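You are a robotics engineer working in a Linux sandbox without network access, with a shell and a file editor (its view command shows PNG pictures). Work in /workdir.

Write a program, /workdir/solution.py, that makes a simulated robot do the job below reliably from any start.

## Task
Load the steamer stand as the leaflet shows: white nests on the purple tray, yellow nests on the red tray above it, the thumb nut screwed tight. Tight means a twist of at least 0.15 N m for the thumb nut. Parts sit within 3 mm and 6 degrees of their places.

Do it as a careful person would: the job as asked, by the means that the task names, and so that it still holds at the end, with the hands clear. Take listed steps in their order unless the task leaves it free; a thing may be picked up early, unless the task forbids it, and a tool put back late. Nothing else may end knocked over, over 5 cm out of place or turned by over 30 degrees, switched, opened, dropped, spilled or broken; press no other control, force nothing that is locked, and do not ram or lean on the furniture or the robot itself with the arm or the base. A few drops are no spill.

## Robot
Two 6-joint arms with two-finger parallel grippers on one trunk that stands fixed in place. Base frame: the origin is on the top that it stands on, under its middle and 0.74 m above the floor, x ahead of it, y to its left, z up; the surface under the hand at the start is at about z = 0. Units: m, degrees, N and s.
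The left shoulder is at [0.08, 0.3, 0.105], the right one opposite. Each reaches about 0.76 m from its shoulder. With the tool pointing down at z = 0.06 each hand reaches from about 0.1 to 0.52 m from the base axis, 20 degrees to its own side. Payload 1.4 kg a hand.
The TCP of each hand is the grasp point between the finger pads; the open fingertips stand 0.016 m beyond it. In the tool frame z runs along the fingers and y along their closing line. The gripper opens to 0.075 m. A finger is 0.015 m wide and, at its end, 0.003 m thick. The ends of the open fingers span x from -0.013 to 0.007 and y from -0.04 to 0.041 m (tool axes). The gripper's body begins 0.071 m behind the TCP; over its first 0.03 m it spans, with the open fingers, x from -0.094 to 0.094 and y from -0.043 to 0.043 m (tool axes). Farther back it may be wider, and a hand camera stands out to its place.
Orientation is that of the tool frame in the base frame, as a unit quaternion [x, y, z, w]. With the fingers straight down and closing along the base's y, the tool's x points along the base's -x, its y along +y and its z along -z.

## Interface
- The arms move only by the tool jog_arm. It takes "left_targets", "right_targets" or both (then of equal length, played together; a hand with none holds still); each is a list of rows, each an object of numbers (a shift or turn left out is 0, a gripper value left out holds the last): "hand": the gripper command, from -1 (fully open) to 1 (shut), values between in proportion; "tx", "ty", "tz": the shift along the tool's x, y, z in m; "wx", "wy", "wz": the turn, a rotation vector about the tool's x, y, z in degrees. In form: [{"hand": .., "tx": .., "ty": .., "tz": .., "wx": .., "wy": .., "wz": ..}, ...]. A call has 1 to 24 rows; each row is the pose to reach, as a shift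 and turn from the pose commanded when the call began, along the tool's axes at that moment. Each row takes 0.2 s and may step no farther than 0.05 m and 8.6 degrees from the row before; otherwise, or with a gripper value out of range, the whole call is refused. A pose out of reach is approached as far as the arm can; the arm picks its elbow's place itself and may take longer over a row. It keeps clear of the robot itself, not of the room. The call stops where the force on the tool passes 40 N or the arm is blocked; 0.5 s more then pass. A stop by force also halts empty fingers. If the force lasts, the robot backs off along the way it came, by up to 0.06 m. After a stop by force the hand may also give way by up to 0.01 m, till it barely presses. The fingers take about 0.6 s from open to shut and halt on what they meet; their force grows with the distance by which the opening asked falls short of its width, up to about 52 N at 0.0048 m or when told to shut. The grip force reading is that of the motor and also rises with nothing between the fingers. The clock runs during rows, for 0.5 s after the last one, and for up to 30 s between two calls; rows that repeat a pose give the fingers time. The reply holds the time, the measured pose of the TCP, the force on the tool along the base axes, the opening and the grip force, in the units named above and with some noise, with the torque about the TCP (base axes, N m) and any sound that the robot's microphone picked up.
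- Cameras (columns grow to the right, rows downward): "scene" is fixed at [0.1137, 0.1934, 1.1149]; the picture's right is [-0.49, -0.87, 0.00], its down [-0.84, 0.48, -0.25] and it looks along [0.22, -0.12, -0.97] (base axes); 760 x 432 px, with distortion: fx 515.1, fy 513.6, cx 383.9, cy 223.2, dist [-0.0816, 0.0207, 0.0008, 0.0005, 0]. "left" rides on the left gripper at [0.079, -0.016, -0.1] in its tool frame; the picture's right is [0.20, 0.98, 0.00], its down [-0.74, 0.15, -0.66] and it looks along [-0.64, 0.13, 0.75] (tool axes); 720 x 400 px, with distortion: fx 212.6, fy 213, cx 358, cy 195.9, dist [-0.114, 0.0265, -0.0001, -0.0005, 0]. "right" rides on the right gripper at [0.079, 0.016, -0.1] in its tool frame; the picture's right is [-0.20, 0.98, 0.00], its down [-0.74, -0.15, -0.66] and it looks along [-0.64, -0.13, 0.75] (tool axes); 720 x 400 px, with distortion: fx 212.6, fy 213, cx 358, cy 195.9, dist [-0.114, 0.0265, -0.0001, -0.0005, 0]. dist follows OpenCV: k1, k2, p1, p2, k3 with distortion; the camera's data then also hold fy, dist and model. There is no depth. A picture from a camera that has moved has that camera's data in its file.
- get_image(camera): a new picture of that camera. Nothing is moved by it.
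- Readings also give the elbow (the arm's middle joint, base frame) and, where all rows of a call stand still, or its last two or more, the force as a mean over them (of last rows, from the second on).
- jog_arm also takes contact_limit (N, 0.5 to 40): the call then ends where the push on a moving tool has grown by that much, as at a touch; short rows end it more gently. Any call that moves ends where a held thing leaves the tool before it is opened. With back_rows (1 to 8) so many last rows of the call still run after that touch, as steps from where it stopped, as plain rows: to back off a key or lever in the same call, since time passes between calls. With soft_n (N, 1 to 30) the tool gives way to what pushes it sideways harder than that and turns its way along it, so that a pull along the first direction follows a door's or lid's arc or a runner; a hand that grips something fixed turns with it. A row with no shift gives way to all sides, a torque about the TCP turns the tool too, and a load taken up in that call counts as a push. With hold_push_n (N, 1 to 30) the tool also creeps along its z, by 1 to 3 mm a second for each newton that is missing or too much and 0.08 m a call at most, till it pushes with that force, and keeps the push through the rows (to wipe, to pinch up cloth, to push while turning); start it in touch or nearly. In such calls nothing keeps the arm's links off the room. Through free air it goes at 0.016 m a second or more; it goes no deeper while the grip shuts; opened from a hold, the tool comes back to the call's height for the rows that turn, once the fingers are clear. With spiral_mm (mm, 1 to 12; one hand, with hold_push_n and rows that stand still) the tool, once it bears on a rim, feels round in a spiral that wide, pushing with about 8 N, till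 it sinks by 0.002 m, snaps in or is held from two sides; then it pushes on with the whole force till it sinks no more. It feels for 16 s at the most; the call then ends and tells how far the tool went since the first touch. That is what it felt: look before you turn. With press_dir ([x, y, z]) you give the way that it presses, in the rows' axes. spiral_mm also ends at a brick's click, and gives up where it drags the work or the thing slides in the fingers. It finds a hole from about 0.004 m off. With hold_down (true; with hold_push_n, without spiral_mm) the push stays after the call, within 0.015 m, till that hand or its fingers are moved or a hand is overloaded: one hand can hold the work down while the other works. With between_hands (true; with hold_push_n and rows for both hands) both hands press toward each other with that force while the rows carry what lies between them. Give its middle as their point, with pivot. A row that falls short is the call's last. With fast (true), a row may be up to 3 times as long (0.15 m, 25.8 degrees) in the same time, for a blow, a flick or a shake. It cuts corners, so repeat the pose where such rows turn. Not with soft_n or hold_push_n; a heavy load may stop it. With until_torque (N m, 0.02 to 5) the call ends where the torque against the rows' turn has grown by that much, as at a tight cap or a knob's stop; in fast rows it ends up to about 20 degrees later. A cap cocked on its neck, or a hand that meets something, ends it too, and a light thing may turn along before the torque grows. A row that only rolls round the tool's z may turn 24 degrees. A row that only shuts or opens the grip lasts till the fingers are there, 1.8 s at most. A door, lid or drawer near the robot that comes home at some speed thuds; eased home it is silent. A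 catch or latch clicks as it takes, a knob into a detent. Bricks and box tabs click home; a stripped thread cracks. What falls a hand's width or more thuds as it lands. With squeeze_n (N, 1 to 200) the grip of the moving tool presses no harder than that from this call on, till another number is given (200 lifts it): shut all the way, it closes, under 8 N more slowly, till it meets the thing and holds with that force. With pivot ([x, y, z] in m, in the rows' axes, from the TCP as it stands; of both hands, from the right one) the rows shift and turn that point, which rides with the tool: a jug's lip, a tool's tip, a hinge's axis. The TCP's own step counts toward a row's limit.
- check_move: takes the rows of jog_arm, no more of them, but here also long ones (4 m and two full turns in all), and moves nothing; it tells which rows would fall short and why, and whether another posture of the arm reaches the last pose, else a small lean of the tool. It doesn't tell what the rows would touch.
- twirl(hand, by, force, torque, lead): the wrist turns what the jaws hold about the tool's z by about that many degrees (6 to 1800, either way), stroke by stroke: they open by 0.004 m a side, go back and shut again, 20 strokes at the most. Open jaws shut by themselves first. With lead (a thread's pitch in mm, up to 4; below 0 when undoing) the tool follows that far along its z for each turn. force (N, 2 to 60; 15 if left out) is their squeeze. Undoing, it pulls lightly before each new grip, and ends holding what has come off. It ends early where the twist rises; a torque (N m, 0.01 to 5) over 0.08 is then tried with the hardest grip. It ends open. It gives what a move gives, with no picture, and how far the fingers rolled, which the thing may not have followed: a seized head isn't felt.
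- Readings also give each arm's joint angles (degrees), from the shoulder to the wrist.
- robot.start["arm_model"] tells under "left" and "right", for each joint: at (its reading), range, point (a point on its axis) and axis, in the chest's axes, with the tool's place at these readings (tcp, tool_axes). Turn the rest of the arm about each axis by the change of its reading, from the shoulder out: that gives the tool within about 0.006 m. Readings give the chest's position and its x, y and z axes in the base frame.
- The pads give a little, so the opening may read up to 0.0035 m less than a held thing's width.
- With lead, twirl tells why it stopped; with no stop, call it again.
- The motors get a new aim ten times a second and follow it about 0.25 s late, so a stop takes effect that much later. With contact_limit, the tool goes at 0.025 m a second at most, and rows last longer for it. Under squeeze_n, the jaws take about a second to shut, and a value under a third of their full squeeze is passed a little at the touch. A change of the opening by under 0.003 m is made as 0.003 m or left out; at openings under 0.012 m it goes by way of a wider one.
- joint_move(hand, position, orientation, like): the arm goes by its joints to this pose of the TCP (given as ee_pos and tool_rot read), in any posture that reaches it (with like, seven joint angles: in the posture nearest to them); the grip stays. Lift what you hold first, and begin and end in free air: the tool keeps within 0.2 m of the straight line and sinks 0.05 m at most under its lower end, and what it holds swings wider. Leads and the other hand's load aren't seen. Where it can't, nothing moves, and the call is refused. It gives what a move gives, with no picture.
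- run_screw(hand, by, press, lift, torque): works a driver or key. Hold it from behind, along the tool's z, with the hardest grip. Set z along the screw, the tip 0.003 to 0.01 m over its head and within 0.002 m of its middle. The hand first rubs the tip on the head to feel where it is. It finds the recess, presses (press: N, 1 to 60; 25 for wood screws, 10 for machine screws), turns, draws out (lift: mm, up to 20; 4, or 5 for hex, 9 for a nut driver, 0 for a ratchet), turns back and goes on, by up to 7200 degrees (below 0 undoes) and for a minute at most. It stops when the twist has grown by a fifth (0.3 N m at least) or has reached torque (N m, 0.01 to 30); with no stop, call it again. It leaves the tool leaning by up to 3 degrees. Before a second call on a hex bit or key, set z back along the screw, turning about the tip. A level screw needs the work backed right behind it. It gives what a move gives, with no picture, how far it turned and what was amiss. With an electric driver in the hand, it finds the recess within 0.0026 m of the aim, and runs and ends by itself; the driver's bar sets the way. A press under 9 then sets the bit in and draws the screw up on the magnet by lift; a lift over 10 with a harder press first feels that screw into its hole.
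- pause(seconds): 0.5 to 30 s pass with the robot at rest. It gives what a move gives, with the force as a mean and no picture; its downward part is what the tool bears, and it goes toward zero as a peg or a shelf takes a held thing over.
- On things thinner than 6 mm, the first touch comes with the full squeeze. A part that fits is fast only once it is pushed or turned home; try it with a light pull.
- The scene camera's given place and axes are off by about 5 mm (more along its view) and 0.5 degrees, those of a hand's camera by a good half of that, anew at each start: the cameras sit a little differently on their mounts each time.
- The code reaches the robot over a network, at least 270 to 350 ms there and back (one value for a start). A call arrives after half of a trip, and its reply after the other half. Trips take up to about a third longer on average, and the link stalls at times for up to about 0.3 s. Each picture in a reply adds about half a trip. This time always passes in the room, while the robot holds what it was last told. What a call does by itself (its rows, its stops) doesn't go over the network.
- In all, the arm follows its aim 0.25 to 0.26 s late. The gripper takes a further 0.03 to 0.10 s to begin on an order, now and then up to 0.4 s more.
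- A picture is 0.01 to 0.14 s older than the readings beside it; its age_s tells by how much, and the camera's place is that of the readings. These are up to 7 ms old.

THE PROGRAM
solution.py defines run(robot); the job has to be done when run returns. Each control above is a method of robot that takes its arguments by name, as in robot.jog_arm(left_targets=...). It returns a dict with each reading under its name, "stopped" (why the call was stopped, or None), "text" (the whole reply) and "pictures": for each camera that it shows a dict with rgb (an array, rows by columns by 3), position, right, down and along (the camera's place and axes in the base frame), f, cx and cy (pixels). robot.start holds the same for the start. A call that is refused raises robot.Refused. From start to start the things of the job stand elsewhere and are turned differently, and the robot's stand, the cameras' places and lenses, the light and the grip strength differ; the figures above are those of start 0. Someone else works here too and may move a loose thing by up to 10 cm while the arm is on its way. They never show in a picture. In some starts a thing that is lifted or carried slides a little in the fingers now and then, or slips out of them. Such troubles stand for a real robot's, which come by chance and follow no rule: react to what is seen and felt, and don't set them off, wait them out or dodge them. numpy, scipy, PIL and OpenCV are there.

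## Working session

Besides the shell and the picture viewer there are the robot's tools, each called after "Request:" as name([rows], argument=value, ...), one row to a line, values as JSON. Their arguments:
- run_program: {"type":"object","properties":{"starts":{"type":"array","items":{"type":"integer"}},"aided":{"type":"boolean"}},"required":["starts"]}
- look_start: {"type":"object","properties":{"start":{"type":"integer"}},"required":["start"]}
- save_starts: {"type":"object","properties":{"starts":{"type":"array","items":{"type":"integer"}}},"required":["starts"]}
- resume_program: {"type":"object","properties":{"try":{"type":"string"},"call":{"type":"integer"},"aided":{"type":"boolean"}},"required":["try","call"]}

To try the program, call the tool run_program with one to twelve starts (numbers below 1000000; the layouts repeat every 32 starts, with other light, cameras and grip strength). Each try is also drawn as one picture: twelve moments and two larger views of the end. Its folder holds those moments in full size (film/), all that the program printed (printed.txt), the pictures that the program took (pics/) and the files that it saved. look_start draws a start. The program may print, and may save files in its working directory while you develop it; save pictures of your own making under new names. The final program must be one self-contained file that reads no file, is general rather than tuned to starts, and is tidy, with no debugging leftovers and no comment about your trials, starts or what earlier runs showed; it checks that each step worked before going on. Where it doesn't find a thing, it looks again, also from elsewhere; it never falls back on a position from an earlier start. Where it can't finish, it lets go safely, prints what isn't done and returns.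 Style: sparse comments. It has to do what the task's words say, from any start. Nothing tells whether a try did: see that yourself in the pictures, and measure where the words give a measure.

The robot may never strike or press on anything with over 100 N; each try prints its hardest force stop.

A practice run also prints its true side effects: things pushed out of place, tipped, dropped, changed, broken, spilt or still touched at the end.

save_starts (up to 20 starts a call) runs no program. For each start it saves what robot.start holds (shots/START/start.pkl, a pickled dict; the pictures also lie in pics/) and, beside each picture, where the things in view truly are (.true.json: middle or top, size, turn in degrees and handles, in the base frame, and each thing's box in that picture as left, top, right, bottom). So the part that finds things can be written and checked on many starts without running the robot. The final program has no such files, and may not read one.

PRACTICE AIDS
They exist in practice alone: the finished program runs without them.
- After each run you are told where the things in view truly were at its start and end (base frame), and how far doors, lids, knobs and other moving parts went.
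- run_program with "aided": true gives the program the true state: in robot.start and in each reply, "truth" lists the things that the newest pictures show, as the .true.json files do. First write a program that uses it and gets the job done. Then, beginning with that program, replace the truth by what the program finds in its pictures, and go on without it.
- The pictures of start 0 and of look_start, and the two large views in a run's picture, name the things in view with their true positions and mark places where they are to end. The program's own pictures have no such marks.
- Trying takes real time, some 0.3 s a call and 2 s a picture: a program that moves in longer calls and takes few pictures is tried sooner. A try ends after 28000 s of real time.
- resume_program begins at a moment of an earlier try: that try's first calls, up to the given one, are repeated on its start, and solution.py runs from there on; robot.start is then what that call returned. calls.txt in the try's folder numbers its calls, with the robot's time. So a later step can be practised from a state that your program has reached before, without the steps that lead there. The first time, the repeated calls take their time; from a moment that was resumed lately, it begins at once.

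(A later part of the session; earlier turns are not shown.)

```bash
cd /workdir && cat src/g_plan.py src/h_hands.py dev/x2.py dev/debug.py dev/build.py
```

```text
# ---------------------------------------------------------------- choosing grips

PAD = np.array([0, 0, .008])
TILTS, TURNS = np.arange(-10, 51, 5) * DEG, np.arange(36) * 10 * DEG
HOVER = .04
# Height of the pads on each kind of part, its width there, and the squeeze (N).
GRIPS = {**dict.fromkeys(('purple', 'red'), (.042, 2 * HUB_R, 30)), 'nut': (.016, 2 * NUT_R, 10),
         **dict.fromkeys(('white', 'yellow'), (.0152, 2 * NEST_R, 5))}


def grip_pose(kind, turn, tilt):
    """The tool's pose in the frame of the part that it holds."""
    return tool_pose(GRIPS[kind][0] * UP, turn, tilt) @ motion(-PAD)


class Seat:
    """A place for a part: on another part (`base`), or on the table. It is neared from `lift` above."""

    def __init__(self, base, offset, lift=HOVER):
        self.base, self.offset, self.lift = base, offset, lift
        self.height = offset[2, 3] + (base.seat.height if base and base.seat else 0)

    @property
    def pose(self):
        return self.offset if self.base is None else self.base.pose @ self.offset


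class Planner(Cell):
    """Which arm takes which part, how, and to where."""

    def rate(self, arm, T, lift, width, without):
        """Cost of each tool pose and of the way down to it from `lift` above."""
        cost = np.full(T.shape[:-2], np.inf)
        out = T[..., :3, 3] - arm.base
        roll = wrap(heading_of(T) - bearing_of(out))
        use = (np.abs(roll) < 125 * DEG) & (norm(out) < .7)
        if not use.any():
            return cost
        low, reached = arm.solve(T[use])
        high, also = arm.solve(raised(T[use], lift), low)
        use[use] = reached = reached & also
        if not use.any():
            return cost
        Q = np.linspace(low[reached], high[reached], 3)
        gap = self.room.clearance(arm, Q, width, without=without, table=.015, alone=True).min(0)
        room = np.minimum(Q - arm.low - [0, 0, 12 * DEG, 0, 0, 0], arm.high - Q).min((0, 2))
        cost[use] = (np.where(gap > .002, ((.02 - gap).clip(0) / .008) ** 2, np.inf) + (1 - room / (12 * DEG)).clip(0) ** 2 * 2
                     + (roll[use] / (110 * DEG)) ** 2 + .7 * (1 + T[use][:, 2, 2]) / .134)
        return cost

    def pick_costs(self, arm, part, pose):
        T = pose @ grip_pose(part.kind, TURNS, TILTS[:, None])
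        return self.rate(arm, T, HOVER, WIDE_OPEN, [part] + self.under(part.seat))

    def under(self, seat):
        return [seat.base, self.all_of('stand')[0]] if seat and seat.base else []

    def place_costs(self, arm, kind, seat, grips):
        return self.rate(arm, seat.pose @ grips, seat.lift, GRIPS[kind][1] + .008, self.under(seat))

    def seat_costs(self, arm, kind, seat):
        """For each grip (tilt, turn), the cost of the best way to bring the part to its seat."""
        costs = self.place_costs(arm, kind, seat, grip_pose(kind, TURNS, TILTS[:, None]))
        if kind == 'nut' and seat.base:
            count = np.isfinite(costs).sum(1, keepdims=True)
            return np.where(count > 5, 6 - .4 * count + 3 * np.abs(TILTS[:, None]), np.inf) + 0 * TURNS
        ways = 4 if kind in ('purple', 'red') and seat.base else len(TURNS)
        return np.tile(costs.reshape(len(TILTS), ways, -1).min(1), ways)

    def table_seats(self, part, between):
        """Free places on the table for this part, those nearest to the point `between` first."""
        x, y = grid(np.arange(.16, .5, .02), np.arange(self.span[0] + part.radius, self.span[1] - part.radius, .02))
        spots = vec(x, y, 0)
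        gap = np.minimum(looked_up(self.room.clutter, spots), self.room.leaflet_gap(spots) - .05)
        for other in self.parts:
            if other is not part:
                gap = np.minimum(gap, norm((spots - other.place)[:, :2]) - other.radius - .015 * (other.kind == 'stand'))
        for arm in self.arms.values():
            gap = np.minimum(gap, norm(spots - arm.base) - .08)
        gap -= part.radius
        cost = np.where(gap > .008, norm(spots - between) + 5 * (.04 - gap).clip(0), np.inf)
        seats = []
        while len(seats) < 12 and np.isfinite(cost.min()):
            seats.append(Seat(None, upright(spots[cost.argmin()])))
            cost[norm(spots - spots[cost.argmin()]) < .05] = np.inf
        return seats

    def plan(self, parts, seats):
        """The next move as (arm, part, grip, seat). Its seat is on the table if the part must change hands or grip."""
        arms, kind = list(self.arms.values()), parts[0].kind
        picks = np.array([[self.pick_costs(arm, part, part.pose) for arm in arms] for part in parts])
        places = np.array([[self.seat_costs(arm, kind, seat) for arm in arms] for seat in seats])
        direct = picks[:, None] + places
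        relayed = picks.min((1, 2, 3))[:, None] + places.min((1, 2, 3)) + 6
        costs = np.minimum(direct.min((2, 3, 4)), relayed)
        pairs = zip(*linear_sum_assignment(np.minimum(costs, 1e3)))
        i, j = min(pairs, key=lambda pair: costs[pair] - .9 * min(50, places[pair[1]].min()))
        note('plan', kind, np.round(direct.min((2, 3, 4)), 1).tolist(), np.round(relayed, 1).tolist(), i, j)  #D
        part, seat, table = parts[i], seats[j], direct[i, j]
        if table.min() > relayed[i, j]:
            best = table.min()
            middle = np.mean([arms[costs.min((1, 2)).argmin()].base for costs in (picks[i], places[j])], 0) + [.26, 0, 0]
            for spot_seat in self.table_seats(part, middle):
                there = picks[i] + [self.seat_costs(arm, kind, spot_seat) for arm in arms]
                onward = min((self.pick_costs(arm, part, spot_seat.pose) + places[j, k]).min() for k, arm in enumerate(arms))
                if there.min() + onward + 2 < best:
                    best, seat, table = there.min() + onward + 2, spot_seat, there
                if best < relayed[i, j] + 2:
                    break
        if not np.isfinite(table.min()):
            raise Trouble(f'no way to bring the {NAMES[kind]} to its place')
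        k, tilt, turn = np.unravel_index(table.argmin(), table.shape)
        note('chosen', arms[k].name, 'tilt %.0f' % (TILTS[tilt] / DEG), 'cost %.1f' % table.min(), part.place, '->', seat.pose[:3, 3])  #D
        return arms[k], part, grip_pose(kind, TURNS[turn], TILTS[tilt]), seat

    def seats_for(self, kind):
        """The seats of this kind that are still empty."""
        top = self.top()
        if kind in ('white', 'yellow'):
            taken = [part.seat.offset[:3, 3] for part in self.stack if part.kind == kind]
            return [Seat(top, upright(pocket + (FLOOR_Z + .0007) * UP), .035) for pocket in pockets(np.eye(4))
                    if all(norm((pocket - place)[:2]) > .01 for place in taken)]
        seat = Seat(top, upright((TRAY_H if top.is_tray else DISC_Z) * UP, top.square))
        seat.lift = STUD_Z + .012 - seat.height
        return [seat]


# ---------------------------------------------------------------- picking and placing

class Moved(Trouble):
    """A part is not where it was."""


class Handler(Planner):
    """Picking up, carrying and setting down."""

    def confirm(self, arm, part, within):
        """Measure the part with the hand's camera; it must be within so much of where it was."""
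        view = self.look(arm.name)
        off = self.measure(view, part)
        if off is None:
            raise Trouble(f'the {NAMES[part.kind]} is not to be seen')
        if off > within:
            raise Moved(f'the {NAMES[part.kind]} has moved')
        return view

    def posture(self, arm, goal):
        q, reached = arm.solve(goal, margin=DEG)
        if not reached:
            raise Trouble(f'the {arm.name} arm cannot reach there')
        return q

    def approach(self, arm, part, offset, width=None):
        """Bring the tool to `offset` from the part, with a look at it before the last stretch."""
        self.park(self.other(arm))
        self.travel(arm, self.posture(arm, part.pose @ offset), width, short=.07)
        view = self.look(arm.name)
        if self.in_sight(view, part, .35) and (self.measure(view, part) or 0) > .02:
            raise Moved(f'the {NAMES[part.kind]} has moved')
        self.travel(arm, self.posture(arm, part.pose @ offset), width)
        part.mark = None
        return self.confirm(arm, part, .02)

    def find_hold(self, arm, view, spread):
        """Measure how the part lies in the hand. Gives how far that has changed, or None if it is not seen."""
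        part = arm.load
        fit = view.fit(part.kind, view.pose @ arm.hold, np.array(spread), (5, 3, 2, 2), self.covers(part))
        change = twist(inverse(arm.hold) @ fit.pose)
        note('hold', part.kind, fit.found, fit.sought, change[:3] * 1000, change[3:] / DEG)  #D
        if not fit.good(.5, 20):
            return None
        arm.hold = fit.pose
        self.update()
        note('   held', against_truth(self, part), 'lean %.1f' % (lean_of(part.pose) / DEG), 'pad', apply(inverse(part.held), PAD) * 1000)  #D
        return norm(change[:3])

    def pick(self, arm, part, grip):
        _, width, squeeze = GRIPS[part.kind]
        self.approach(arm, part, raised(grip, HOVER), WIDE_OPEN)
        arm.glide(raised(part.pose @ grip, .018))
        self.confirm(arm, part, .006)
        arm.glide(part.pose @ grip)
        arm.settle(part.pose @ grip, PAD, (.0015, .0015, 2 * DEG), tries=4)
        self.confirm(arm, part, .004)
        for _ in range(3):
            arm.grip(0, squeeze)
            if arm.width < width + .002:
                break
        note('gripped', part.kind, 'width %.1f' % (arm.width * 1000), arm.reply[arm.name + '_grip_force'])  #D
        if abs(arm.width - width) > .005:
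            raise Trouble(f'the fingers missed the {NAMES[part.kind]}')
        view = self.look(arm.name)
        if not part.is_tray:
            part.pose = upright(part.place, heading_of(arm.tool()))
        arm.load, arm.hold, part.mark = part, inverse(view.pose) @ part.pose, None
        self.find_hold(arm, view, [.003, .003, .001, DEG, DEG, .05] if part.is_tray else [.0007, .004, .0005, .5 * DEG, .5 * DEG, .001])
        arm.glide(raised(arm.tool(), HOVER - .005))
        self.check_hold(arm, self.look(arm.name))

    def check_hold(self, arm, view):
        part = arm.load
        spread = [.003, .003, .003, 4 * DEG, 4 * DEG, .1] if part.is_tray else [.0005, .0005, .0007, DEG, DEG, .001]
        if self.find_hold(arm, view, spread) is None:
            raise Trouble(f'the {NAMES[part.kind]} is not seen in the hand')

    def best_turn(self, arm, seat):
        """The turn on its seat at which the held part is best set down."""
        part = arm.load
        turns = upright(np.zeros(3), TURNS[::9] if part.is_tray and seat.base else np.arange(0, 360, 5) * DEG)
        costs = self.place_costs(arm, part.kind, seat, turns @ inverse(part.held))
        if not np.isfinite(costs.min()):
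            raise Trouble(f'the {NAMES[part.kind]} cannot be set down from this grip')
        return turns[costs.argmin()]

    def let_go(self, arm, rise):
        part = arm.load
        self.update()
        arm.grip(GRIPS[part.kind][1] + .009)
        arm.load, part.held = None, None
        arm.glide(raised(arm.tool(), rise))

    def lower(self, arm, seat, turn, above):
        """Bring the held part over its seat and lower it with the shoulder alone. Gives how it then lies off."""
        part = arm.load
        point, goal = part.held[:3, 3], seat.pose @ turn @ inverse(part.held)
        worst = arm.settle(goal, point, (.0005, .001, 2 * DEG), hover=True)
        note('settled', '%.1f' % worst)  #D
        for _ in range(3):
            arm.glide_shoulder(arm.lowered(arm.q, point, seat.height - .0015)[1])
            self.update()
            if part.place[2] < seat.height + .0012:
                break
        note('lowered', (part.place - seat.pose[:3, 3]) * 1000, arm.reply[arm.name + '_ft_force'])  #D
        return part.place - seat.pose[:3, 3]

    def seat_nest(self, arm, seat):
        nest, tray = arm.load, seat.base
        turn = self.best_turn(arm, seat)
        view = self.approach(arm, tray, raised(seat.offset @ turn @ inverse(nest.held), seat.lift - .005))
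        self.check_hold(arm, view)
        arm.glide(raised(seat.pose @ turn @ inverse(nest.held), .011))
        self.check_hold(arm, self.confirm(arm, tray, .006))
        self.lower(arm, seat, turn, .011)
        self.look(arm.name)
        self.let_go(arm, .03)
        nest.seat = seat
        self.stack.append(nest)
        self.confirm(arm, tray, .01)
        note('NEST', against_truth(self, nest), against_truth(self, tray))  #D

    def study_stand(self, arm):
        """Measure the stand from several sides, and the turn of its square post."""
        stand, votes = self.top(), []
        self.park(self.other(arm))
        stand.mark, bearings = None, []
        for _ in range(6):
            q = self.viewpoints(arm, stand.place + .05 * UP, .15, .24)
            if not len(q):
                continue
            sides = bearing_of(arm.eye(q)[:, :3, 3] - stand.place)
            new = np.abs(wrap(sides[:, None] - np.r_[bearings, np.inf].clip(-9, 9), np.pi / 2))[:, :-1].min(1, initial=25 * DEG)
            best = (new / (25 * DEG) - .3 * np.abs(q - arm.q).max(1) - 3 * arm.eye(q)[:, 2, 3]).argmax()
            self.travel(arm, q[best], WIDE_OPEN)
            arm.rest()
            view = self.look(arm.name)
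            off = self.measure(view, stand)
            if off is None:
                continue
            if off > .008:
                votes, bearings = [], []
            bearings.append(sides[best])
            if not stand.is_tray:
                votes.append(post_votes(view, stand.place))
                note('votes', votes[-1].argmax(), '%.1f' % np.ptp(votes[-1]))  #D
            if len(bearings) == (2 if stand.is_tray else 3):
                if votes:
                    stand.square = POST_YAWS[sum(votes).argmax()] - yaw_of(stand.pose)
                    note('stand', against_truth(self, stand), 'square %.0f' % (stand.square / DEG))  #D
                return
        raise Trouble('the stand is not to be seen')

    def seat_tray(self, arm, seat):
        tray = arm.load
        turn = self.best_turn(arm, seat)
        self.travel(arm, self.posture(arm, raised(seat.pose @ turn @ inverse(tray.held), seat.lift)))
        self.check_hold(arm, self.look(arm.name))

        def goal(height):
            return raised(seat.pose @ turn @ inverse(tray.held), height - seat.height)

        worst = arm.settle(goal(STUD_Z + .007), tray.held[:3, 3], (.0007, .002, DEG))
        note('settled', '%.1f' % worst)  #D
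        self.check_hold(arm, self.look(arm.name))
        for height in [STUD_Z - .012, POST_Z - .012, (POST_Z + seat.height) / 2, seat.height + .001]:
            arm.glide(goal(height), .03, free=False)
            self.check_hold(arm, self.look(arm.name))
            note('down', '%.3f' % height, twist(inverse(goal(height) @ tray.held) @ tray.pose) * np.repeat([1000, 1 / DEG], 3), arm.reply[arm.name + '_ft_force'], against_truth(self, seat.base))  #D
        self.let_go(arm, STUD_Z - seat.height - .02)
        seat.offset, tray.seat, seat.base.mark = seat.offset @ turn, seat, None
        self.stack.append(tray)
        tray.pose = seat.pose
        self.confirm(arm, tray, .02)
def run(robot):
    c = Handler(robot)
    c.rise()
    view = c.look('scene')
    c.scan(view); c.room.chart(view)
    for tray in c.all_of('purple') + c.all_of('red'):
        c.measure(view, tray)
    for arm in c.arms.values():
        c.calibrate(arm)
        c.park(arm)
    checkpoint(c, 'calibrated')
    for kind in ('purple', 'white', 'red', 'yellow'):
        while c.loose(kind):
            arm, part, grip, seat = c.plan(c.loose(kind), c.seats_for(kind))
            try:
                if part.is_tray:
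                    c.study_stand(arm)
                    arm, part, grip, seat = c.plan(c.loose(kind), c.seats_for(kind))
                c.pick(arm, part, grip)
            except Moved as e:
                note('MOVED', e); continue
            (c.seat_tray if part.is_tray else c.seat_nest)(arm, seat)
        checkpoint(c, kind)


# ---- development only
import pickle, time, os, sys, traceback
np.set_printoptions(suppress=True, linewidth=200, precision=2)
DEV = {'truth': {}, 'log': [], 'notes': [], 'moves': [], 't': 0.}
TRUE_NAMES = {'white': 'white n', 'yellow': 'yellow n', 'nut': 'thumb', 'stand': 'steamer stand', 'purple': 'purple l', 'red': 'red l'}


def note(*words):
    DEV['notes'].append('%6.1f #%d ' % (DEV['t'], len(DEV['log'])) + ' '.join(str(w) for w in words))


def true_of(kind, place):
    L = [t for t in DEV['truth'].get('now', []) if t['name'].startswith(TRUE_NAMES[kind])]
    return min(L, key=lambda t: norm(np.array(t['centre'])[:2] - place[:2])) if L else None


def against_truth(cell, part):
    t = true_of(part.kind, part.place)
    if t is None:
        return ''
    h = SHAPES[part.kind][-1][1] / 2
    return 'TRUE %s err %s yaw %.0f/%.0f tilt %s' % (t['centre'], (apply(part.pose, h * UP) - t['centre']) * 1000, t['yaw'], yaw_of(part.pose) / DEG, t.get('tilt'))


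class Spy:
    def __init__(self, robot):
        self.inner, self.start, self.Refused = robot, robot.start, robot.Refused

    def __getattr__(self, name):
        if name.startswith('__') or name == 'inner':

        def call(**k):
            r = getattr(self.inner, name)(**k)
            DEV['t'] = r.get('t', DEV['t'])
            if r.get('truth'):
                DEV['truth']['now'] = r['truth']
            slim = dict(r)
            if r.get('pictures'):
                slim['pictures'] = {c: {**p, 'rgb': cv2.imencode('.png', p['rgb'])[1]} for c, p in r['pictures'].items()}
            DEV['log'].append((name, k, slim))
            extra = {a: b for a, b in r.items() if not a.startswith(('left_', 'right_', 'chest', 'left joints', 'right joints')) and a not in ('text', 'truth', 'pictures', 't', 'taken') and b}
            if extra:
                note('  !', name, extra)
            return r
        return call


def checkpoint(cell, name):
    robots = cell.robot
    cell.robot = None
    for arm in cell.arms.values():
        arm.robot = None
    pickle.dump(dump_state(cell), open('state_%s.pkl' % name, 'wb'))
    cell.robot = robots
    for arm in cell.arms.values():
        arm.robot = robots
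    note('CHECKPOINT', name, 'after call', len(DEV['log']))


class Keeper(pickle.Pickler):
    def reducer_override(self, obj):
        if isinstance(obj, type) and globals().get(obj.__name__) is obj and obj.__name__ in KEPT:
            return (eval, ('__import__("builtins").KEPT_CLASSES["%s"]' % obj.__name__,))
        return NotImplemented


KEPT = ('Planner', 'Handler', 'Seat', 'Arm', 'Cell', 'Job', 'Part', 'Mark', 'Survey', 'Room', 'View', 'Fit')


def dump_state(cell):
    import io
    f = io.BytesIO()
    Keeper(f).dump(cell)
    return f.getvalue()


def restore(path, robot):
    import builtins
    builtins.KEPT_CLASSES = {k: globals().get(k) for k in KEPT}
    cell = pickle.loads(pickle.load(open(path, 'rb')))
    cell.robot = robot
    for arm in cell.arms.values():
        arm.robot = robot
    return cell


def spied(body):
    def run(robot):
        spy = Spy(robot)
        try:
            body(spy)
        except BaseException:
            note(traceback.format_exc())
            print(traceback.format_exc()[-200:])
        open('notes.txt', 'w').write('\n'.join(DEV['notes']) + '\n')
        pickle.dump(DEV['moves'], open('moves.pkl', 'wb'))
        pickle.dump((robot.start, DEV['log']), open('log.pkl', 'wb'))
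    return run
import glob,sys,re
src=''.join(open(f).read() for f in sorted(glob.glob('/workdir/src/[a-y]_*.py')))
if sys.argv[1]=='final':
    src=''.join(l for l in src.splitlines(True) if not l.rstrip().endswith('#D'))
else:
    src+=open('/workdir/dev/debug.py').read()
    if sys.argv[1]!='dev': src+='\n\n'+open(sys.argv[1]).read()
    src+='\n\nrun = spied(run)\n'
open('/workdir/solution.py','w').write(src); compile(src,'solution.py','exec')
```

```bash
cd /workdir && cat dev/w1.py dev/w2.py dev/lib.py dev/pics.py dev/sub.py dev/v2.py; ls runs | tail -20; cat runs/012_start27/notes.txt | tail -70 | cut -c1-220
```

```text
exec(open('/workdir/dev/lib.py').read())
import os
rows=[]
for r in sys.argv[1:]:
    st=pickle.load(open(f'/workdir/runs/{r}/log.pkl','rb'))[0]; c=Cell(Fake(st))
    for n,name,q0,aims,q1,load,drag,who in pickle.load(open(f'/workdir/runs/{r}/moves.pkl','rb')):
        arm=c.arms[name]
        e=np.zeros(22); e[6:10]=1
        at,along=arm.joints(arm.links(q1))
        masses=np.stack([at[1:3].mean(0),at[2:4].mean(0),at[4],at[5]]); lev=masses[None]-at[1:5,None]
        W=np.array([[1.5,1,.9,.7],[0,1,.9,.7],[0,0,.9,.7],[0,0,0,.7]])
        tq=(np.cross((lev*W[...,None]).sum(1),-UP)*along[1:5]).sum(-1)*9.8
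        if len(aims)>2: rows.append((r,name,n,who,load,q0,aims,q1,np.r_[0,tq,0]))
pickle.dump(rows,open('/workdir/dev/w1.pkl','wb'))
for j in (1,2):
  for r in sys.argv[1:2]:
    print('joint',j,r)
    out=[]
    for R,name,n,who,load,q0,aims,q1,tq in rows:
        if R!=r or name!='left': continue
        way=np.sign(aims[-2,j]-aims[-1,j])
        if abs(aims[-2,j]-aims[-1,j])<.2*DEG: continue
        out.append((way,tq[j],(aims[-2,j]-q1[j])/DEG*way,(q1[j]-q0[j])/DEG,(aims[-2,j]-aims[-4,j])/DEG,who,load,n))
    for o in sorted(out,key=lambda o:(o[0],o[1])): print('%d tq %.1f lag %.2f moved %.2f rate %.2f %s %s #%d'%o)
import pickle,numpy as np
np.set_printoptions(suppress=True,precision=3,linewidth=200)
DEG=np.pi/180
rows=pickle.load(open('/workdir/dev/w1.pkl','rb'))
for j in range(6):
  print('joint',j)
  for key in sorted({(r[0],r[1]) for r in rows}):
    X=[];Y=[];kind=[]
    for R,name,n,who,load,q0,aims,q1,tq in rows:
        if (R,name)!=key: continue
        way=np.sign(aims[-2,j]-aims[-1,j])
        if who=='follow':
            if len(aims)<6: continue
            rate=(aims[-2,j]-aims[-5,j])/DEG*way
            if rate<.4 or (q1[j]-q0[j])*way<0: continue
        else:
            rate=0
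            if (q1[j]-q0[j])*way<.12*DEG: continue
        X.append([1,abs(tq[j]),way,rate,way*(load in('purple','red'))]);Y.append((aims[-2,j]-q1[j])/DEG*way);kind.append(who=='follow')
    X=np.array(X);Y=np.array(Y);kind=np.array(kind)
    if len(Y)<12: continue
    w=np.ones(len(Y))
    for _ in range(5):
        b=np.linalg.solve(X.T*w@X+1e-3*np.eye(5),X.T*w@Y); e=Y-X@b; w=1/(1+(e/.2)**2)
    print('  ',key,len(Y),b,'mad %.2f'%(1.48*np.median(abs(e))),'nudges',(~kind).sum(),'mean %.2f sd %.2f'%(e[~kind].mean(),e[~kind].std()) if (~kind).sum() else '','tq %.1f..%.1f'%(X[:,1].min(),X[:,1].max()))
import glob,pickle,json,sys,time
for f in sorted(glob.glob('/workdir/src/[a-y]_*.py')): exec(compile(open(f).read(),f,'exec'))
exec(open('/workdir/dev/debug.py').read())
class Fake:
    def __init__(s,start): s.start=start
def overlay(view,curves,box=None,k=3,pad=12,flip=None):
    im=cv2.resize(view.rgb[...,::-1].clip(0,255).astype(np.uint8),None,fx=k,fy=k,interpolation=cv2.INTER_CUBIC)
    U=[view.pixels(P) for P in curves]
    for uv in U:
        for u in uv: cv2.circle(im,tuple(np.round((u+.5)*k-.5).astype(int).tolist()),1,(0,255,0),-1)
    if box is None: U=np.vstack(U); box=np.r_[U.min(0)-pad,U.max(0)+pad]
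    b=(np.clip(box,0,2000)*k).astype(int); im=im[b[1]:b[3],b[0]:b[2]]
    return cv2.rotate(im,cv2.ROTATE_180) if view.name!='scene' and im.size else im
def sheet(ims,out='/workdir/dev/m1.png',cols=4,size=(400,300)):
    M=np.zeros((-(-len(ims)//cols)*size[1],cols*size[0],3),np.uint8)
    for n,im in enumerate(ims):
        if not im.size: continue
        s=min(size[0]/im.shape[1],size[1]/im.shape[0]); im=cv2.resize(im,(max(1,int(im.shape[1]*s)),max(1,int(im.shape[0]*s))),interpolation=cv2.INTER_AREA if s<1 else cv2.INTER_CUBIC)
        M[n//cols*size[1]:,n%cols*size[0]:][:im.shape[0],:im.shape[1]]=im
    cv2.imwrite(out,M)
def edgepts(view,edges,T): return apply(T,edges(apply(inverse(T),view.pose[:3,3]))[0])
def loadviews(f='/workdir/dev/views.pkl'):
    for s,d,t,w in pickle.load(open(f,'rb')):
        v=View.__new__(View); v.__dict__=d; yield s,v,t,w
import pickle,sys,cv2,numpy as np
# usage: pics.py run:call run:call ...   (call = #n of notes)
ims=[];L={}
for a in sys.argv[1:]:
    r,n=a.split(':')
    if r not in L: L[r]=pickle.load(open(f'/workdir/runs/{r}/log.pkl','rb'))[1]
    for n in n.split(','):
        name,k,rep=L[r][int(n)-1]
        cam=k['camera']; im=cv2.imdecode(rep['pictures'][cam]['rgb'],1)[...,::-1]
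        if cam!='scene': im=cv2.rotate(im,cv2.ROTATE_180)[:,110:610]
        im=cv2.resize(im,(500,400)) if cam!='scene' else cv2.copyMakeBorder(cv2.resize(im,(500,284),interpolation=cv2.INTER_AREA),0,116,0,0,0)
        im=im.copy(); cv2.putText(im,f'{r} #{n}',(5,20),0,.6,(0,255,0),2); ims.append(im)
while len(ims)%3: ims.append(0*ims[0])
cv2.imwrite('/workdir/dev/m1.png',np.vstack([np.hstack(ims[i:i+3]) for i in range(0,len(ims),3)]))
def sub(f,a,b):
    f='/workdir/src/'+f if '/' not in f else f
    s=open(f).read(); assert s.count(a)==1,(f,s.count(a),a); open(f,'w').write(s.replace(a,b))
def between(f,a,b,new):
    f='/workdir/src/'+f if '/' not in f else f
    s=open(f).read(); i=s.index(a); j=s.index(b,i) if b else len(s); open(f,'w').write(s[:i]+new+s[j:])
exec(open('/workdir/dev/lib.py').read())
sys.path.insert(0,'/workdir/dev')
from tab import truth
for s in map(int,sys.argv[1:]):
    st=pickle.load(open(f'/workdir/shots/{s}/start.pkl','rb'))
    c=Planner(Fake(st)); T=truth(s)
    for k,n in TRUE_NAMES.items():
        for t in T:
            if t['name'].startswith(n) and not any(norm(p.place[:2]-t['centre'][:2])<.005 for p in c.parts): c.parts.append(Part(k,upright([*t['centre'][:2],0],t['yaw']*DEG)))
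    v=View('scene',st['pictures']['scene'],np.zeros(6),c.survey.scene)
    for arm in c.arms.values():
        arm.q=arm.solve(motion(st[arm.name+'_ee_pos'],Rotation.from_quat(st[arm.name+'_tool_rot']).as_rotvec()))[0]
        ce,r=arm.spheres(arm.q); v.cover(ce,r+.025); v.cover(arm.base + vec(0, np.linspace(-.08, .08, 5), 0), [.05] * 5)
    v.rgb*=v.wood_gains().astype(np.float32); c.room.chart(v)
    out=[]; t0=time.time(); n=0
    try:
      for kind in ('purple','white','red','yellow','nut'):
        while c.loose(kind):
            arm,part,grip,seat=c.plan(c.loose(kind),c.seats_for(kind)); n+=1
            tilt=np.arcsin(-grip[2,0])/DEG
            out.append('%s:%s%d(%s)%s'%(kind[0],arm.name[0].upper(),round(tilt),DEV['notes'][-1].split('cost ')[1].split()[0],'' if seat.base else '>T'))
            part.pose=seat.pose
            if seat.base: part.seat=seat; c.stack.append(part)
            if n>25: raise Trouble('loop')
    except Trouble as e: out.append(str(e))
    print(s,' '.join(out),'%.1fs'%(time.time()-t0),flush=True)
002_start1
004_start20
005_start20
006_start3
007_start3
008_start15
008_start27
008_start3
008_start30
009_start25
010_start14
010_start3
011_start14
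011_start20
011_start27
011_start3
012_start14
012_start27
012_start3
012_start8
 364.0 #179 match left white 87 90 [ 0.07  0.26 -0.65] [ 0.24  0.51 -0.  ] True
 364.0 #179 measured left white off 0.3 sightings 2 TRUE [0.442, 0.096, 0.009] err [ 2.15 -0.46 -0.13] yaw 136/-0 tilt 0
 366.4 #181 match left white 80 90 [ 0.09  0.23 -0.72] [-0.37  0.99 -0.  ] True
 366.4 #181 measured left white off 0.2 sightings 3 TRUE [0.442, 0.096, 0.009] err [ 2.28 -0.38 -0.22] yaw 136/-0 tilt 0
 369.4 #182 gripped white width 54.9 6.0
 369.4 #183 hold white 61 69 [-0.2  -0.71 -0.34] [-0.02  0.57 -0.  ]
 369.4 #183    held TRUE [0.442, 0.096, 0.009] err [ 2.15 -1.08 -0.56] yaw 136/-0 tilt 0 lean 0.6 pad [ 1.06 -0.67 16.39]
 372.0 #185 hold white 39 69 [-0.3  -0.12  2.23] [ 0.46 -1.39  0.  ]
 372.0 #185    held TRUE [0.443, 0.095, 0.042] err [ 1.39 -1.06  1.44] yaw 136/-0 tilt 0 lean 0.8 pad [ 1.7  -0.44 14.13]
 372.0 #185 travel left 47 gap 9.0
 377.6 #187 travel left 13 gap 15.3
 380.9 #189 match left purple 77 84 [-0.09 -0.25 -0.04] [-0.05  0.13 -0.06] True
 380.9 #189 measured left purple off 0.3 sightings 1 TRUE [0.268, 0.004, 0.057] err [ 3.   -0.65  0.03] yaw -96/-6 tilt 0
 380.9 #189 hold white 67 70 [-0.47 -0.1  -1.38] [-0.32  1.89 -0.  ]
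 380.9 #189    held TRUE [0.263, -0.054, 0.074] err [1.49 0.4  0.68] yaw 60/-76 tilt 1 lean 2.1 pad [ 1.65 -0.42 15.6 ]
 383.5 #191 match left purple 69 80 [0.09 0.04 0.32] [-0.06  0.05  0.08] True
 383.5 #191 measured left purple off 0.1 sightings 2 TRUE [0.268, 0.004, 0.057] err [ 3.06 -0.65  0.11] yaw -96/-6 tilt 0
 383.5 #191 hold white 67 70 [-0.07  0.05 -0.08] [-0.07  0.62  0.  ]
 383.5 #191    held TRUE [0.262, -0.054, 0.054] err [2.28 0.99 0.75] yaw 60/-76 tilt 1 lean 1.0 pad [ 1.55 -0.48 15.72]
 385.7 #192 settled 0.7
 388.1 #193 lowered [-0.2   0.28  0.56] [-1.7, 2.6, 0.5]
 391.7 #197 match left purple 61 63 [ 0.17 -0.12 -0.25] [-0.01 -0.11 -0.01] True
 391.7 #197 measured left purple off 0.2 sightings 3 TRUE [0.268, 0.004, 0.057] err [ 3.1  -0.68  0.08] yaw -96/-6 tilt 0
 391.7 #197 NEST TRUE [0.263, -0.055, 0.047] err [ 1.98  0.64 -0.19] yaw 60/-6 tilt 0 TRUE [0.268, 0.004, 0.057] err [ 3.1  -0.68  0.08] yaw -96/-6 tilt 0
 391.7 #197 plan white [[2.4]] [[7.4]] 0 0
 391.7 #197 chosen left tilt 35 cost 2.4 [0.55 0.25 0.  ] -> [0.28 0.06 0.04]
 391.7 #197 travel left 99 gap 17.6
 399.4 #199 match left white 90 90 [ 4.04 -1.41  0.82] [ 1.08  0.84 -0.  ] True
 399.4 #199 measured left white off 20.6 sightings 1 TRUE [0.563, 0.257, 0.009] err [ 3.78 -1.15  0.05] yaw 157/-0 tilt 0
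 399.4 #199 MOVED the white nest has moved
 399.4 #199 plan white [[2.4]] [[7.4]] 0 0
 399.4 #199 chosen left tilt 35 cost 2.4 [0.57 0.26 0.  ] -> [0.28 0.06 0.04]
 399.4 #199 travel left 26 gap 26.2
 402.1 #201 match left white 89 90 [-0.42  2.49  0.44] [1.01 0.82 0.  ] True
 402.1 #201 measured left white off 2.5 sightings 2 TRUE [0.563, 0.257, 0.009] err [ 3.89 -0.07  0.03] yaw 157/-0 tilt 0
 402.1 #201 travel left 22 gap 26.2
 404.9 #203 match left white 89 90 [ 2.67 -5.12 -0.46] [0.95 1.08 0.  ] True
 404.9 #203 measured left white off 1.1 sightings 1 TRUE [0.563, 0.257, 0.009] err [ 4.66  0.97 -0.03] yaw 157/-0 tilt 0
 407.4 #205 match left white 80 90 [ 0.02 -0.99 -0.71] [0.72 0.23 0.  ] True
 407.4 #205 measured left white off 1.0 sightings 2 TRUE [0.563, 0.257, 0.009] err [ 4.58  0.55 -0.1 ] yaw 157/-0 tilt 0
 414.7 #210 match left white 65 90 [-0.26 -1.17 -0.69] [0.38 0.63 0.  ] True
 414.7 #210 measured left white off 1.2 sightings 3 TRUE [0.563, 0.257, 0.009] err [ 4.64  0.18 -0.15] yaw 157/-0 tilt 0
 418.3 #211 gripped white width 54.9 6.8
 418.3 #212 hold white 47 73 [0.12 0.14 0.18] [-0.52  0.62 -0.  ]
 418.3 #212    held TRUE [0.564, 0.257, 0.009] err [3.9  0.07 0.03] yaw 157/-70 tilt 0 lean 0.8 pad [ 0.37 -0.42 15.15]
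 421.1 #214 hold white 65 73 [ 0.09  0.29 -0.25] [0.22 0.46 0.  ]
 421.1 #214    held TRUE [0.563, 0.257, 0.038] err [ 4.28 -0.34  0.39] yaw 157/-70 tilt 1 lean 1.5 pad [ 0.16 -0.65 15.4 ]
 421.1 #214 travel left 86 gap 17.5
 425.9 #216 match left purple 102 146 [1.12 0.27 0.25] [-0.52  0.08  0.03] True
 425.9 #216 measured left purple off 1.2 sightings 4 TRUE [0.268, 0.004, 0.057] err [ 3.69 -0.82  0.03] yaw -96/-6 tilt 0
 425.9 #216 travel left 16 gap 19.0
 428.8 #218 match left purple 73 117 [0.2  0.3  0.91] [-0.8  -0.09  0.01] True
 428.8 #218 measured left purple off 0.4 sightings 1 TRUE [0.268, 0.004, 0.057] err [ 3.89 -0.29  0.15] yaw -96/-6 tilt 0
 428.8 #218 hold white 58 73 [-0.02  0.15 -0.07] [ 0.78 -0.15 -0.  ]
 428.8 #218    held TRUE [0.273, 0.061, 0.077] err [3.49 1.25 0.47] yaw 146/-81 tilt 1 lean 0.5 pad [-0.05 -0.47 15.89]
 431.2 #220 match left purple 34 59 [-0.86 -1.5   0.64] [-0.37 -0.29 -0.29] False
 431.2 #220 Traceback (most recent call last):
  File "solution.py", line 1541, in run
    body(spy)
    ~~~~^^^^^
  File "solution.py", line 1572, in run
    (c.seat_tray if part.is_tray else c.seat_nest)(arm, seat)
    ~~~~~~~~~~~~~~~~~~~~~~~~~~~~~~~~~~~~~~~~~~~~~~^^^^^^^^^^^
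  File "solution.py", line 1387, in seat_nest
    self.check_hold(arm, self.confirm(arm, tray, .006))
                         ~~~~~~~~~~~~^^^^^^^^^^^^^^^^^
  File "solution.py", line 1287, in confirm
    raise Trouble(f'the {NAMES[part.kind]} is not to be seen')
<run_path>.Trouble: the purple tray is not to be seen
```

View /workdir/start0/pics/000_scene.png

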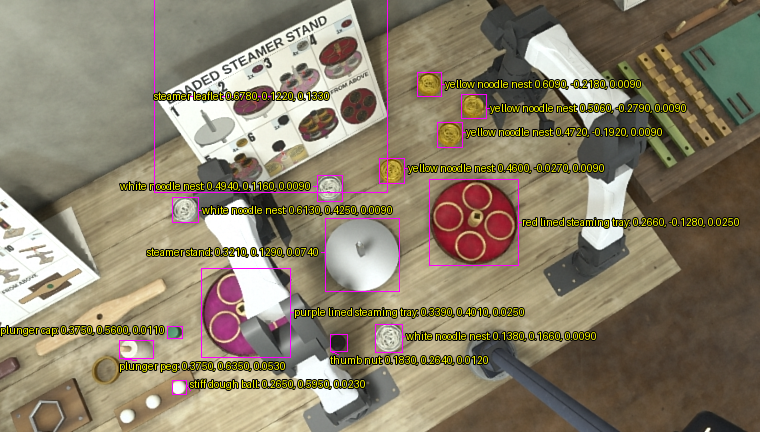

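```bash
cd /workdir && python dev/w1.py 012_start3 012_start27 012_start8 012_start14 011_start3 011_start20 011_start27 011_start14 >/dev/null; python dev/w2.py
```

```text
joint 0
   ('012_start14', 'right') 12 [ 1.337  0.    -0.296 -0.202  0.   ] mad 0.11 nudges 0  tq 0.0..0.0
   ('012_start27', 'left') 26 [ 0.55   0.     0.046 -0.011  0.   ] mad 0.09 nudges 0  tq 0.0..0.0
   ('012_start27', 'right') 18 [0.464 0.    0.003 0.    0.181] mad 0.07 nudges 0  tq 0.0..0.0
   ('012_start3', 'left') 34 [ 0.49   0.    -0.012 -0.006 -0.104] mad 0.11 nudges 0  tq 0.0..0.0
   ('012_start8', 'left') 25 [0.508 0.    0.005 0.003 0.   ] mad 0.11 nudges 0  tq 0.0..0.0
   ('012_start8', 'right') 19 [0.568 0.    0.011 0.008 0.   ] mad 0.05 nudges 0  tq 0.0..0.0
joint 1
   ('012_start14', 'left') 12 [ 0.221  0.087 -0.188  0.019  0.   ] mad 0.09 nudges 0  tq 0.2..8.7
   ('012_start14', 'right') 14 [ 0.394  0.077 -0.075  0.006  0.   ] mad 0.19 nudges 0  tq 0.5..9.8
   ('012_start27', 'left') 33 [ 0.871  0.067 -0.252 -0.089  0.   ] mad 0.13 nudges 7 mean 0.07 sd 0.18 tq 0.3..12.6
   ('012_start27', 'right') 23 [ 0.393  0.068 -0.083  0.023 -0.264] mad 0.14 nudges 4 mean 0.06 sd 0.07 tq 2.3..13.1
   ('012_start3', 'left') 45 [ 0.524  0.089 -0.095 -0.06  -0.256] mad 0.19 nudges 6 mean 0.04 sd 0.16 tq 0.1..13.3
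   ('012_start8', 'left') 40 [ 0.365  0.108 -0.153 -0.038 -0.128] mad 0.11 nudges 5 mean 0.03 sd 0.08 tq 0.0..11.6
   ('012_start8', 'right') 31 [ 0.379  0.052 -0.13   0.111  0.   ] mad 0.27 nudges 4 mean 0.14 sd 0.34 tq 2.1..13.9
joint 2
   ('012_start14', 'left') 12 [-0.87   0.317 -0.097 -0.008  0.   ] mad 0.08 nudges 0  tq 5.3..6.1
   ('012_start14', 'right') 15 [-0.228  0.236 -0.079 -0.142  0.   ] mad 0.11 nudges 0  tq 5.4..6.4
   ('012_start27', 'left') 30 [-1.469  0.443  0.079 -0.101  0.   ] mad 0.21 nudges 0  tq 5.3..6.3
   ('012_start27', 'right') 26 [-1.133  0.327 -0.084  0.08  -0.334] mad 0.18 nudges 0  tq 5.3..6.4
   ('012_start3', 'left') 46 [ 0.486  0.066 -0.205 -0.025 -0.013] mad 0.25 nudges 0  tq 5.2..6.3
   ('012_start8', 'left') 35 [ 0.136  0.145 -0.073 -0.041 -0.172] mad 0.18 nudges 0  tq 5.3..6.3
   ('012_start8', 'right') 26 [ 1.955 -0.212  0.063 -0.006  0.   ] mad 0.25 nudges 0  tq 5.4..6.4
joint 3
   ('012_start27', 'left') 30 [ 0.207  0.666 -0.145  0.032  0.   ] mad 0.15 nudges 7 mean -0.13 sd 0.28 tq 0.2..1.2
   ('012_start27', 'right') 13 [ 0.615  0.378 -0.077  0.143 -0.33 ] mad 0.08 nudges 2 mean 0.05 sd 0.01 tq 0.2..1.2
   ('012_start3', 'left') 31 [ 0.304  0.394  0.023  0.028 -0.423] mad 0.19 nudges 6 mean -0.04 sd 0.23 tq 0.0..1.2
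   ('012_start8', 'left') 28 [ 0.464  0.294 -0.18   0.172 -0.432] mad 0.19 nudges 5 mean -0.08 sd 0.12 tq 0.3..1.2
   ('012_start8', 'right') 14 [-0.04   0.007 -0.317  0.474  0.   ] mad 0.19 nudges 2 mean -0.02 sd 0.02 tq 0.4..1.3
joint 4
   ('012_start27', 'left') 12 [0.547 1.846 0.037 0.183 0.   ] mad 0.09 nudges 5 mean 0.08 sd 0.13 tq 0.0..0.2
   ('012_start3', 'left') 17 [ 0.62   2.561 -0.01   0.048  0.212] mad 0.07 nudges 4 mean -0.02 sd 0.17 tq 0.0..0.2
   ('012_start8', 'left') 17 [ 0.917  0.946  0.048 -0.117  0.   ] mad 0.07 nudges 4 mean -0.09 sd 0.21 tq 0.0..0.1
joint 5
   ('012_start14', 'right') 13 [ 0.436  0.    -0.027  0.058  0.   ] mad 0.14 nudges 0  tq 0.0..0.0
   ('012_start27', 'left') 29 [0.664 0.    0.05  0.057 0.   ] mad 0.14 nudges 7 mean 0.01 sd 0.09 tq 0.0..0.0
   ('012_start27', 'right') 20 [ 0.482  0.     0.056 -0.011  0.089] mad 0.08 nudges 5 mean 0.00 sd 0.08 tq 0.0..0.0
   ('012_start3', 'left') 32 [ 0.597  0.    -0.034  0.053 -0.089] mad 0.11 nudges 7 mean 0.08 sd 0.11 tq 0.0..0.0
   ('012_start8', 'left') 25 [ 0.748  0.     0.053 -0.004 -0.155] mad 0.13 nudges 9 mean 0.01 sd 0.11 tq 0.0..0.0
   ('012_start8', 'right') 18 [ 0.8    0.     0.006 -0.039  0.   ] mad 0.08 nudges 5 mean 0.03 sd 0.07 tq 0.0..0.0Traceback (most recent call last):
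  File "/workdir/dev/w1.py", line 6, in <module>
    for n,name,q0,aims,q1,load,drag,who in pickle.load(open(f'/workdir/runs/{r}/moves.pkl','rb')):
                                                       ~~~~^^^^^^^^^^^^^^^^^^^^^^^^^^^^^^^^^^^^^
FileNotFoundError: [Errno 2] No such file or directory: '/workdir/runs/011_start3/moves.pkl'
```

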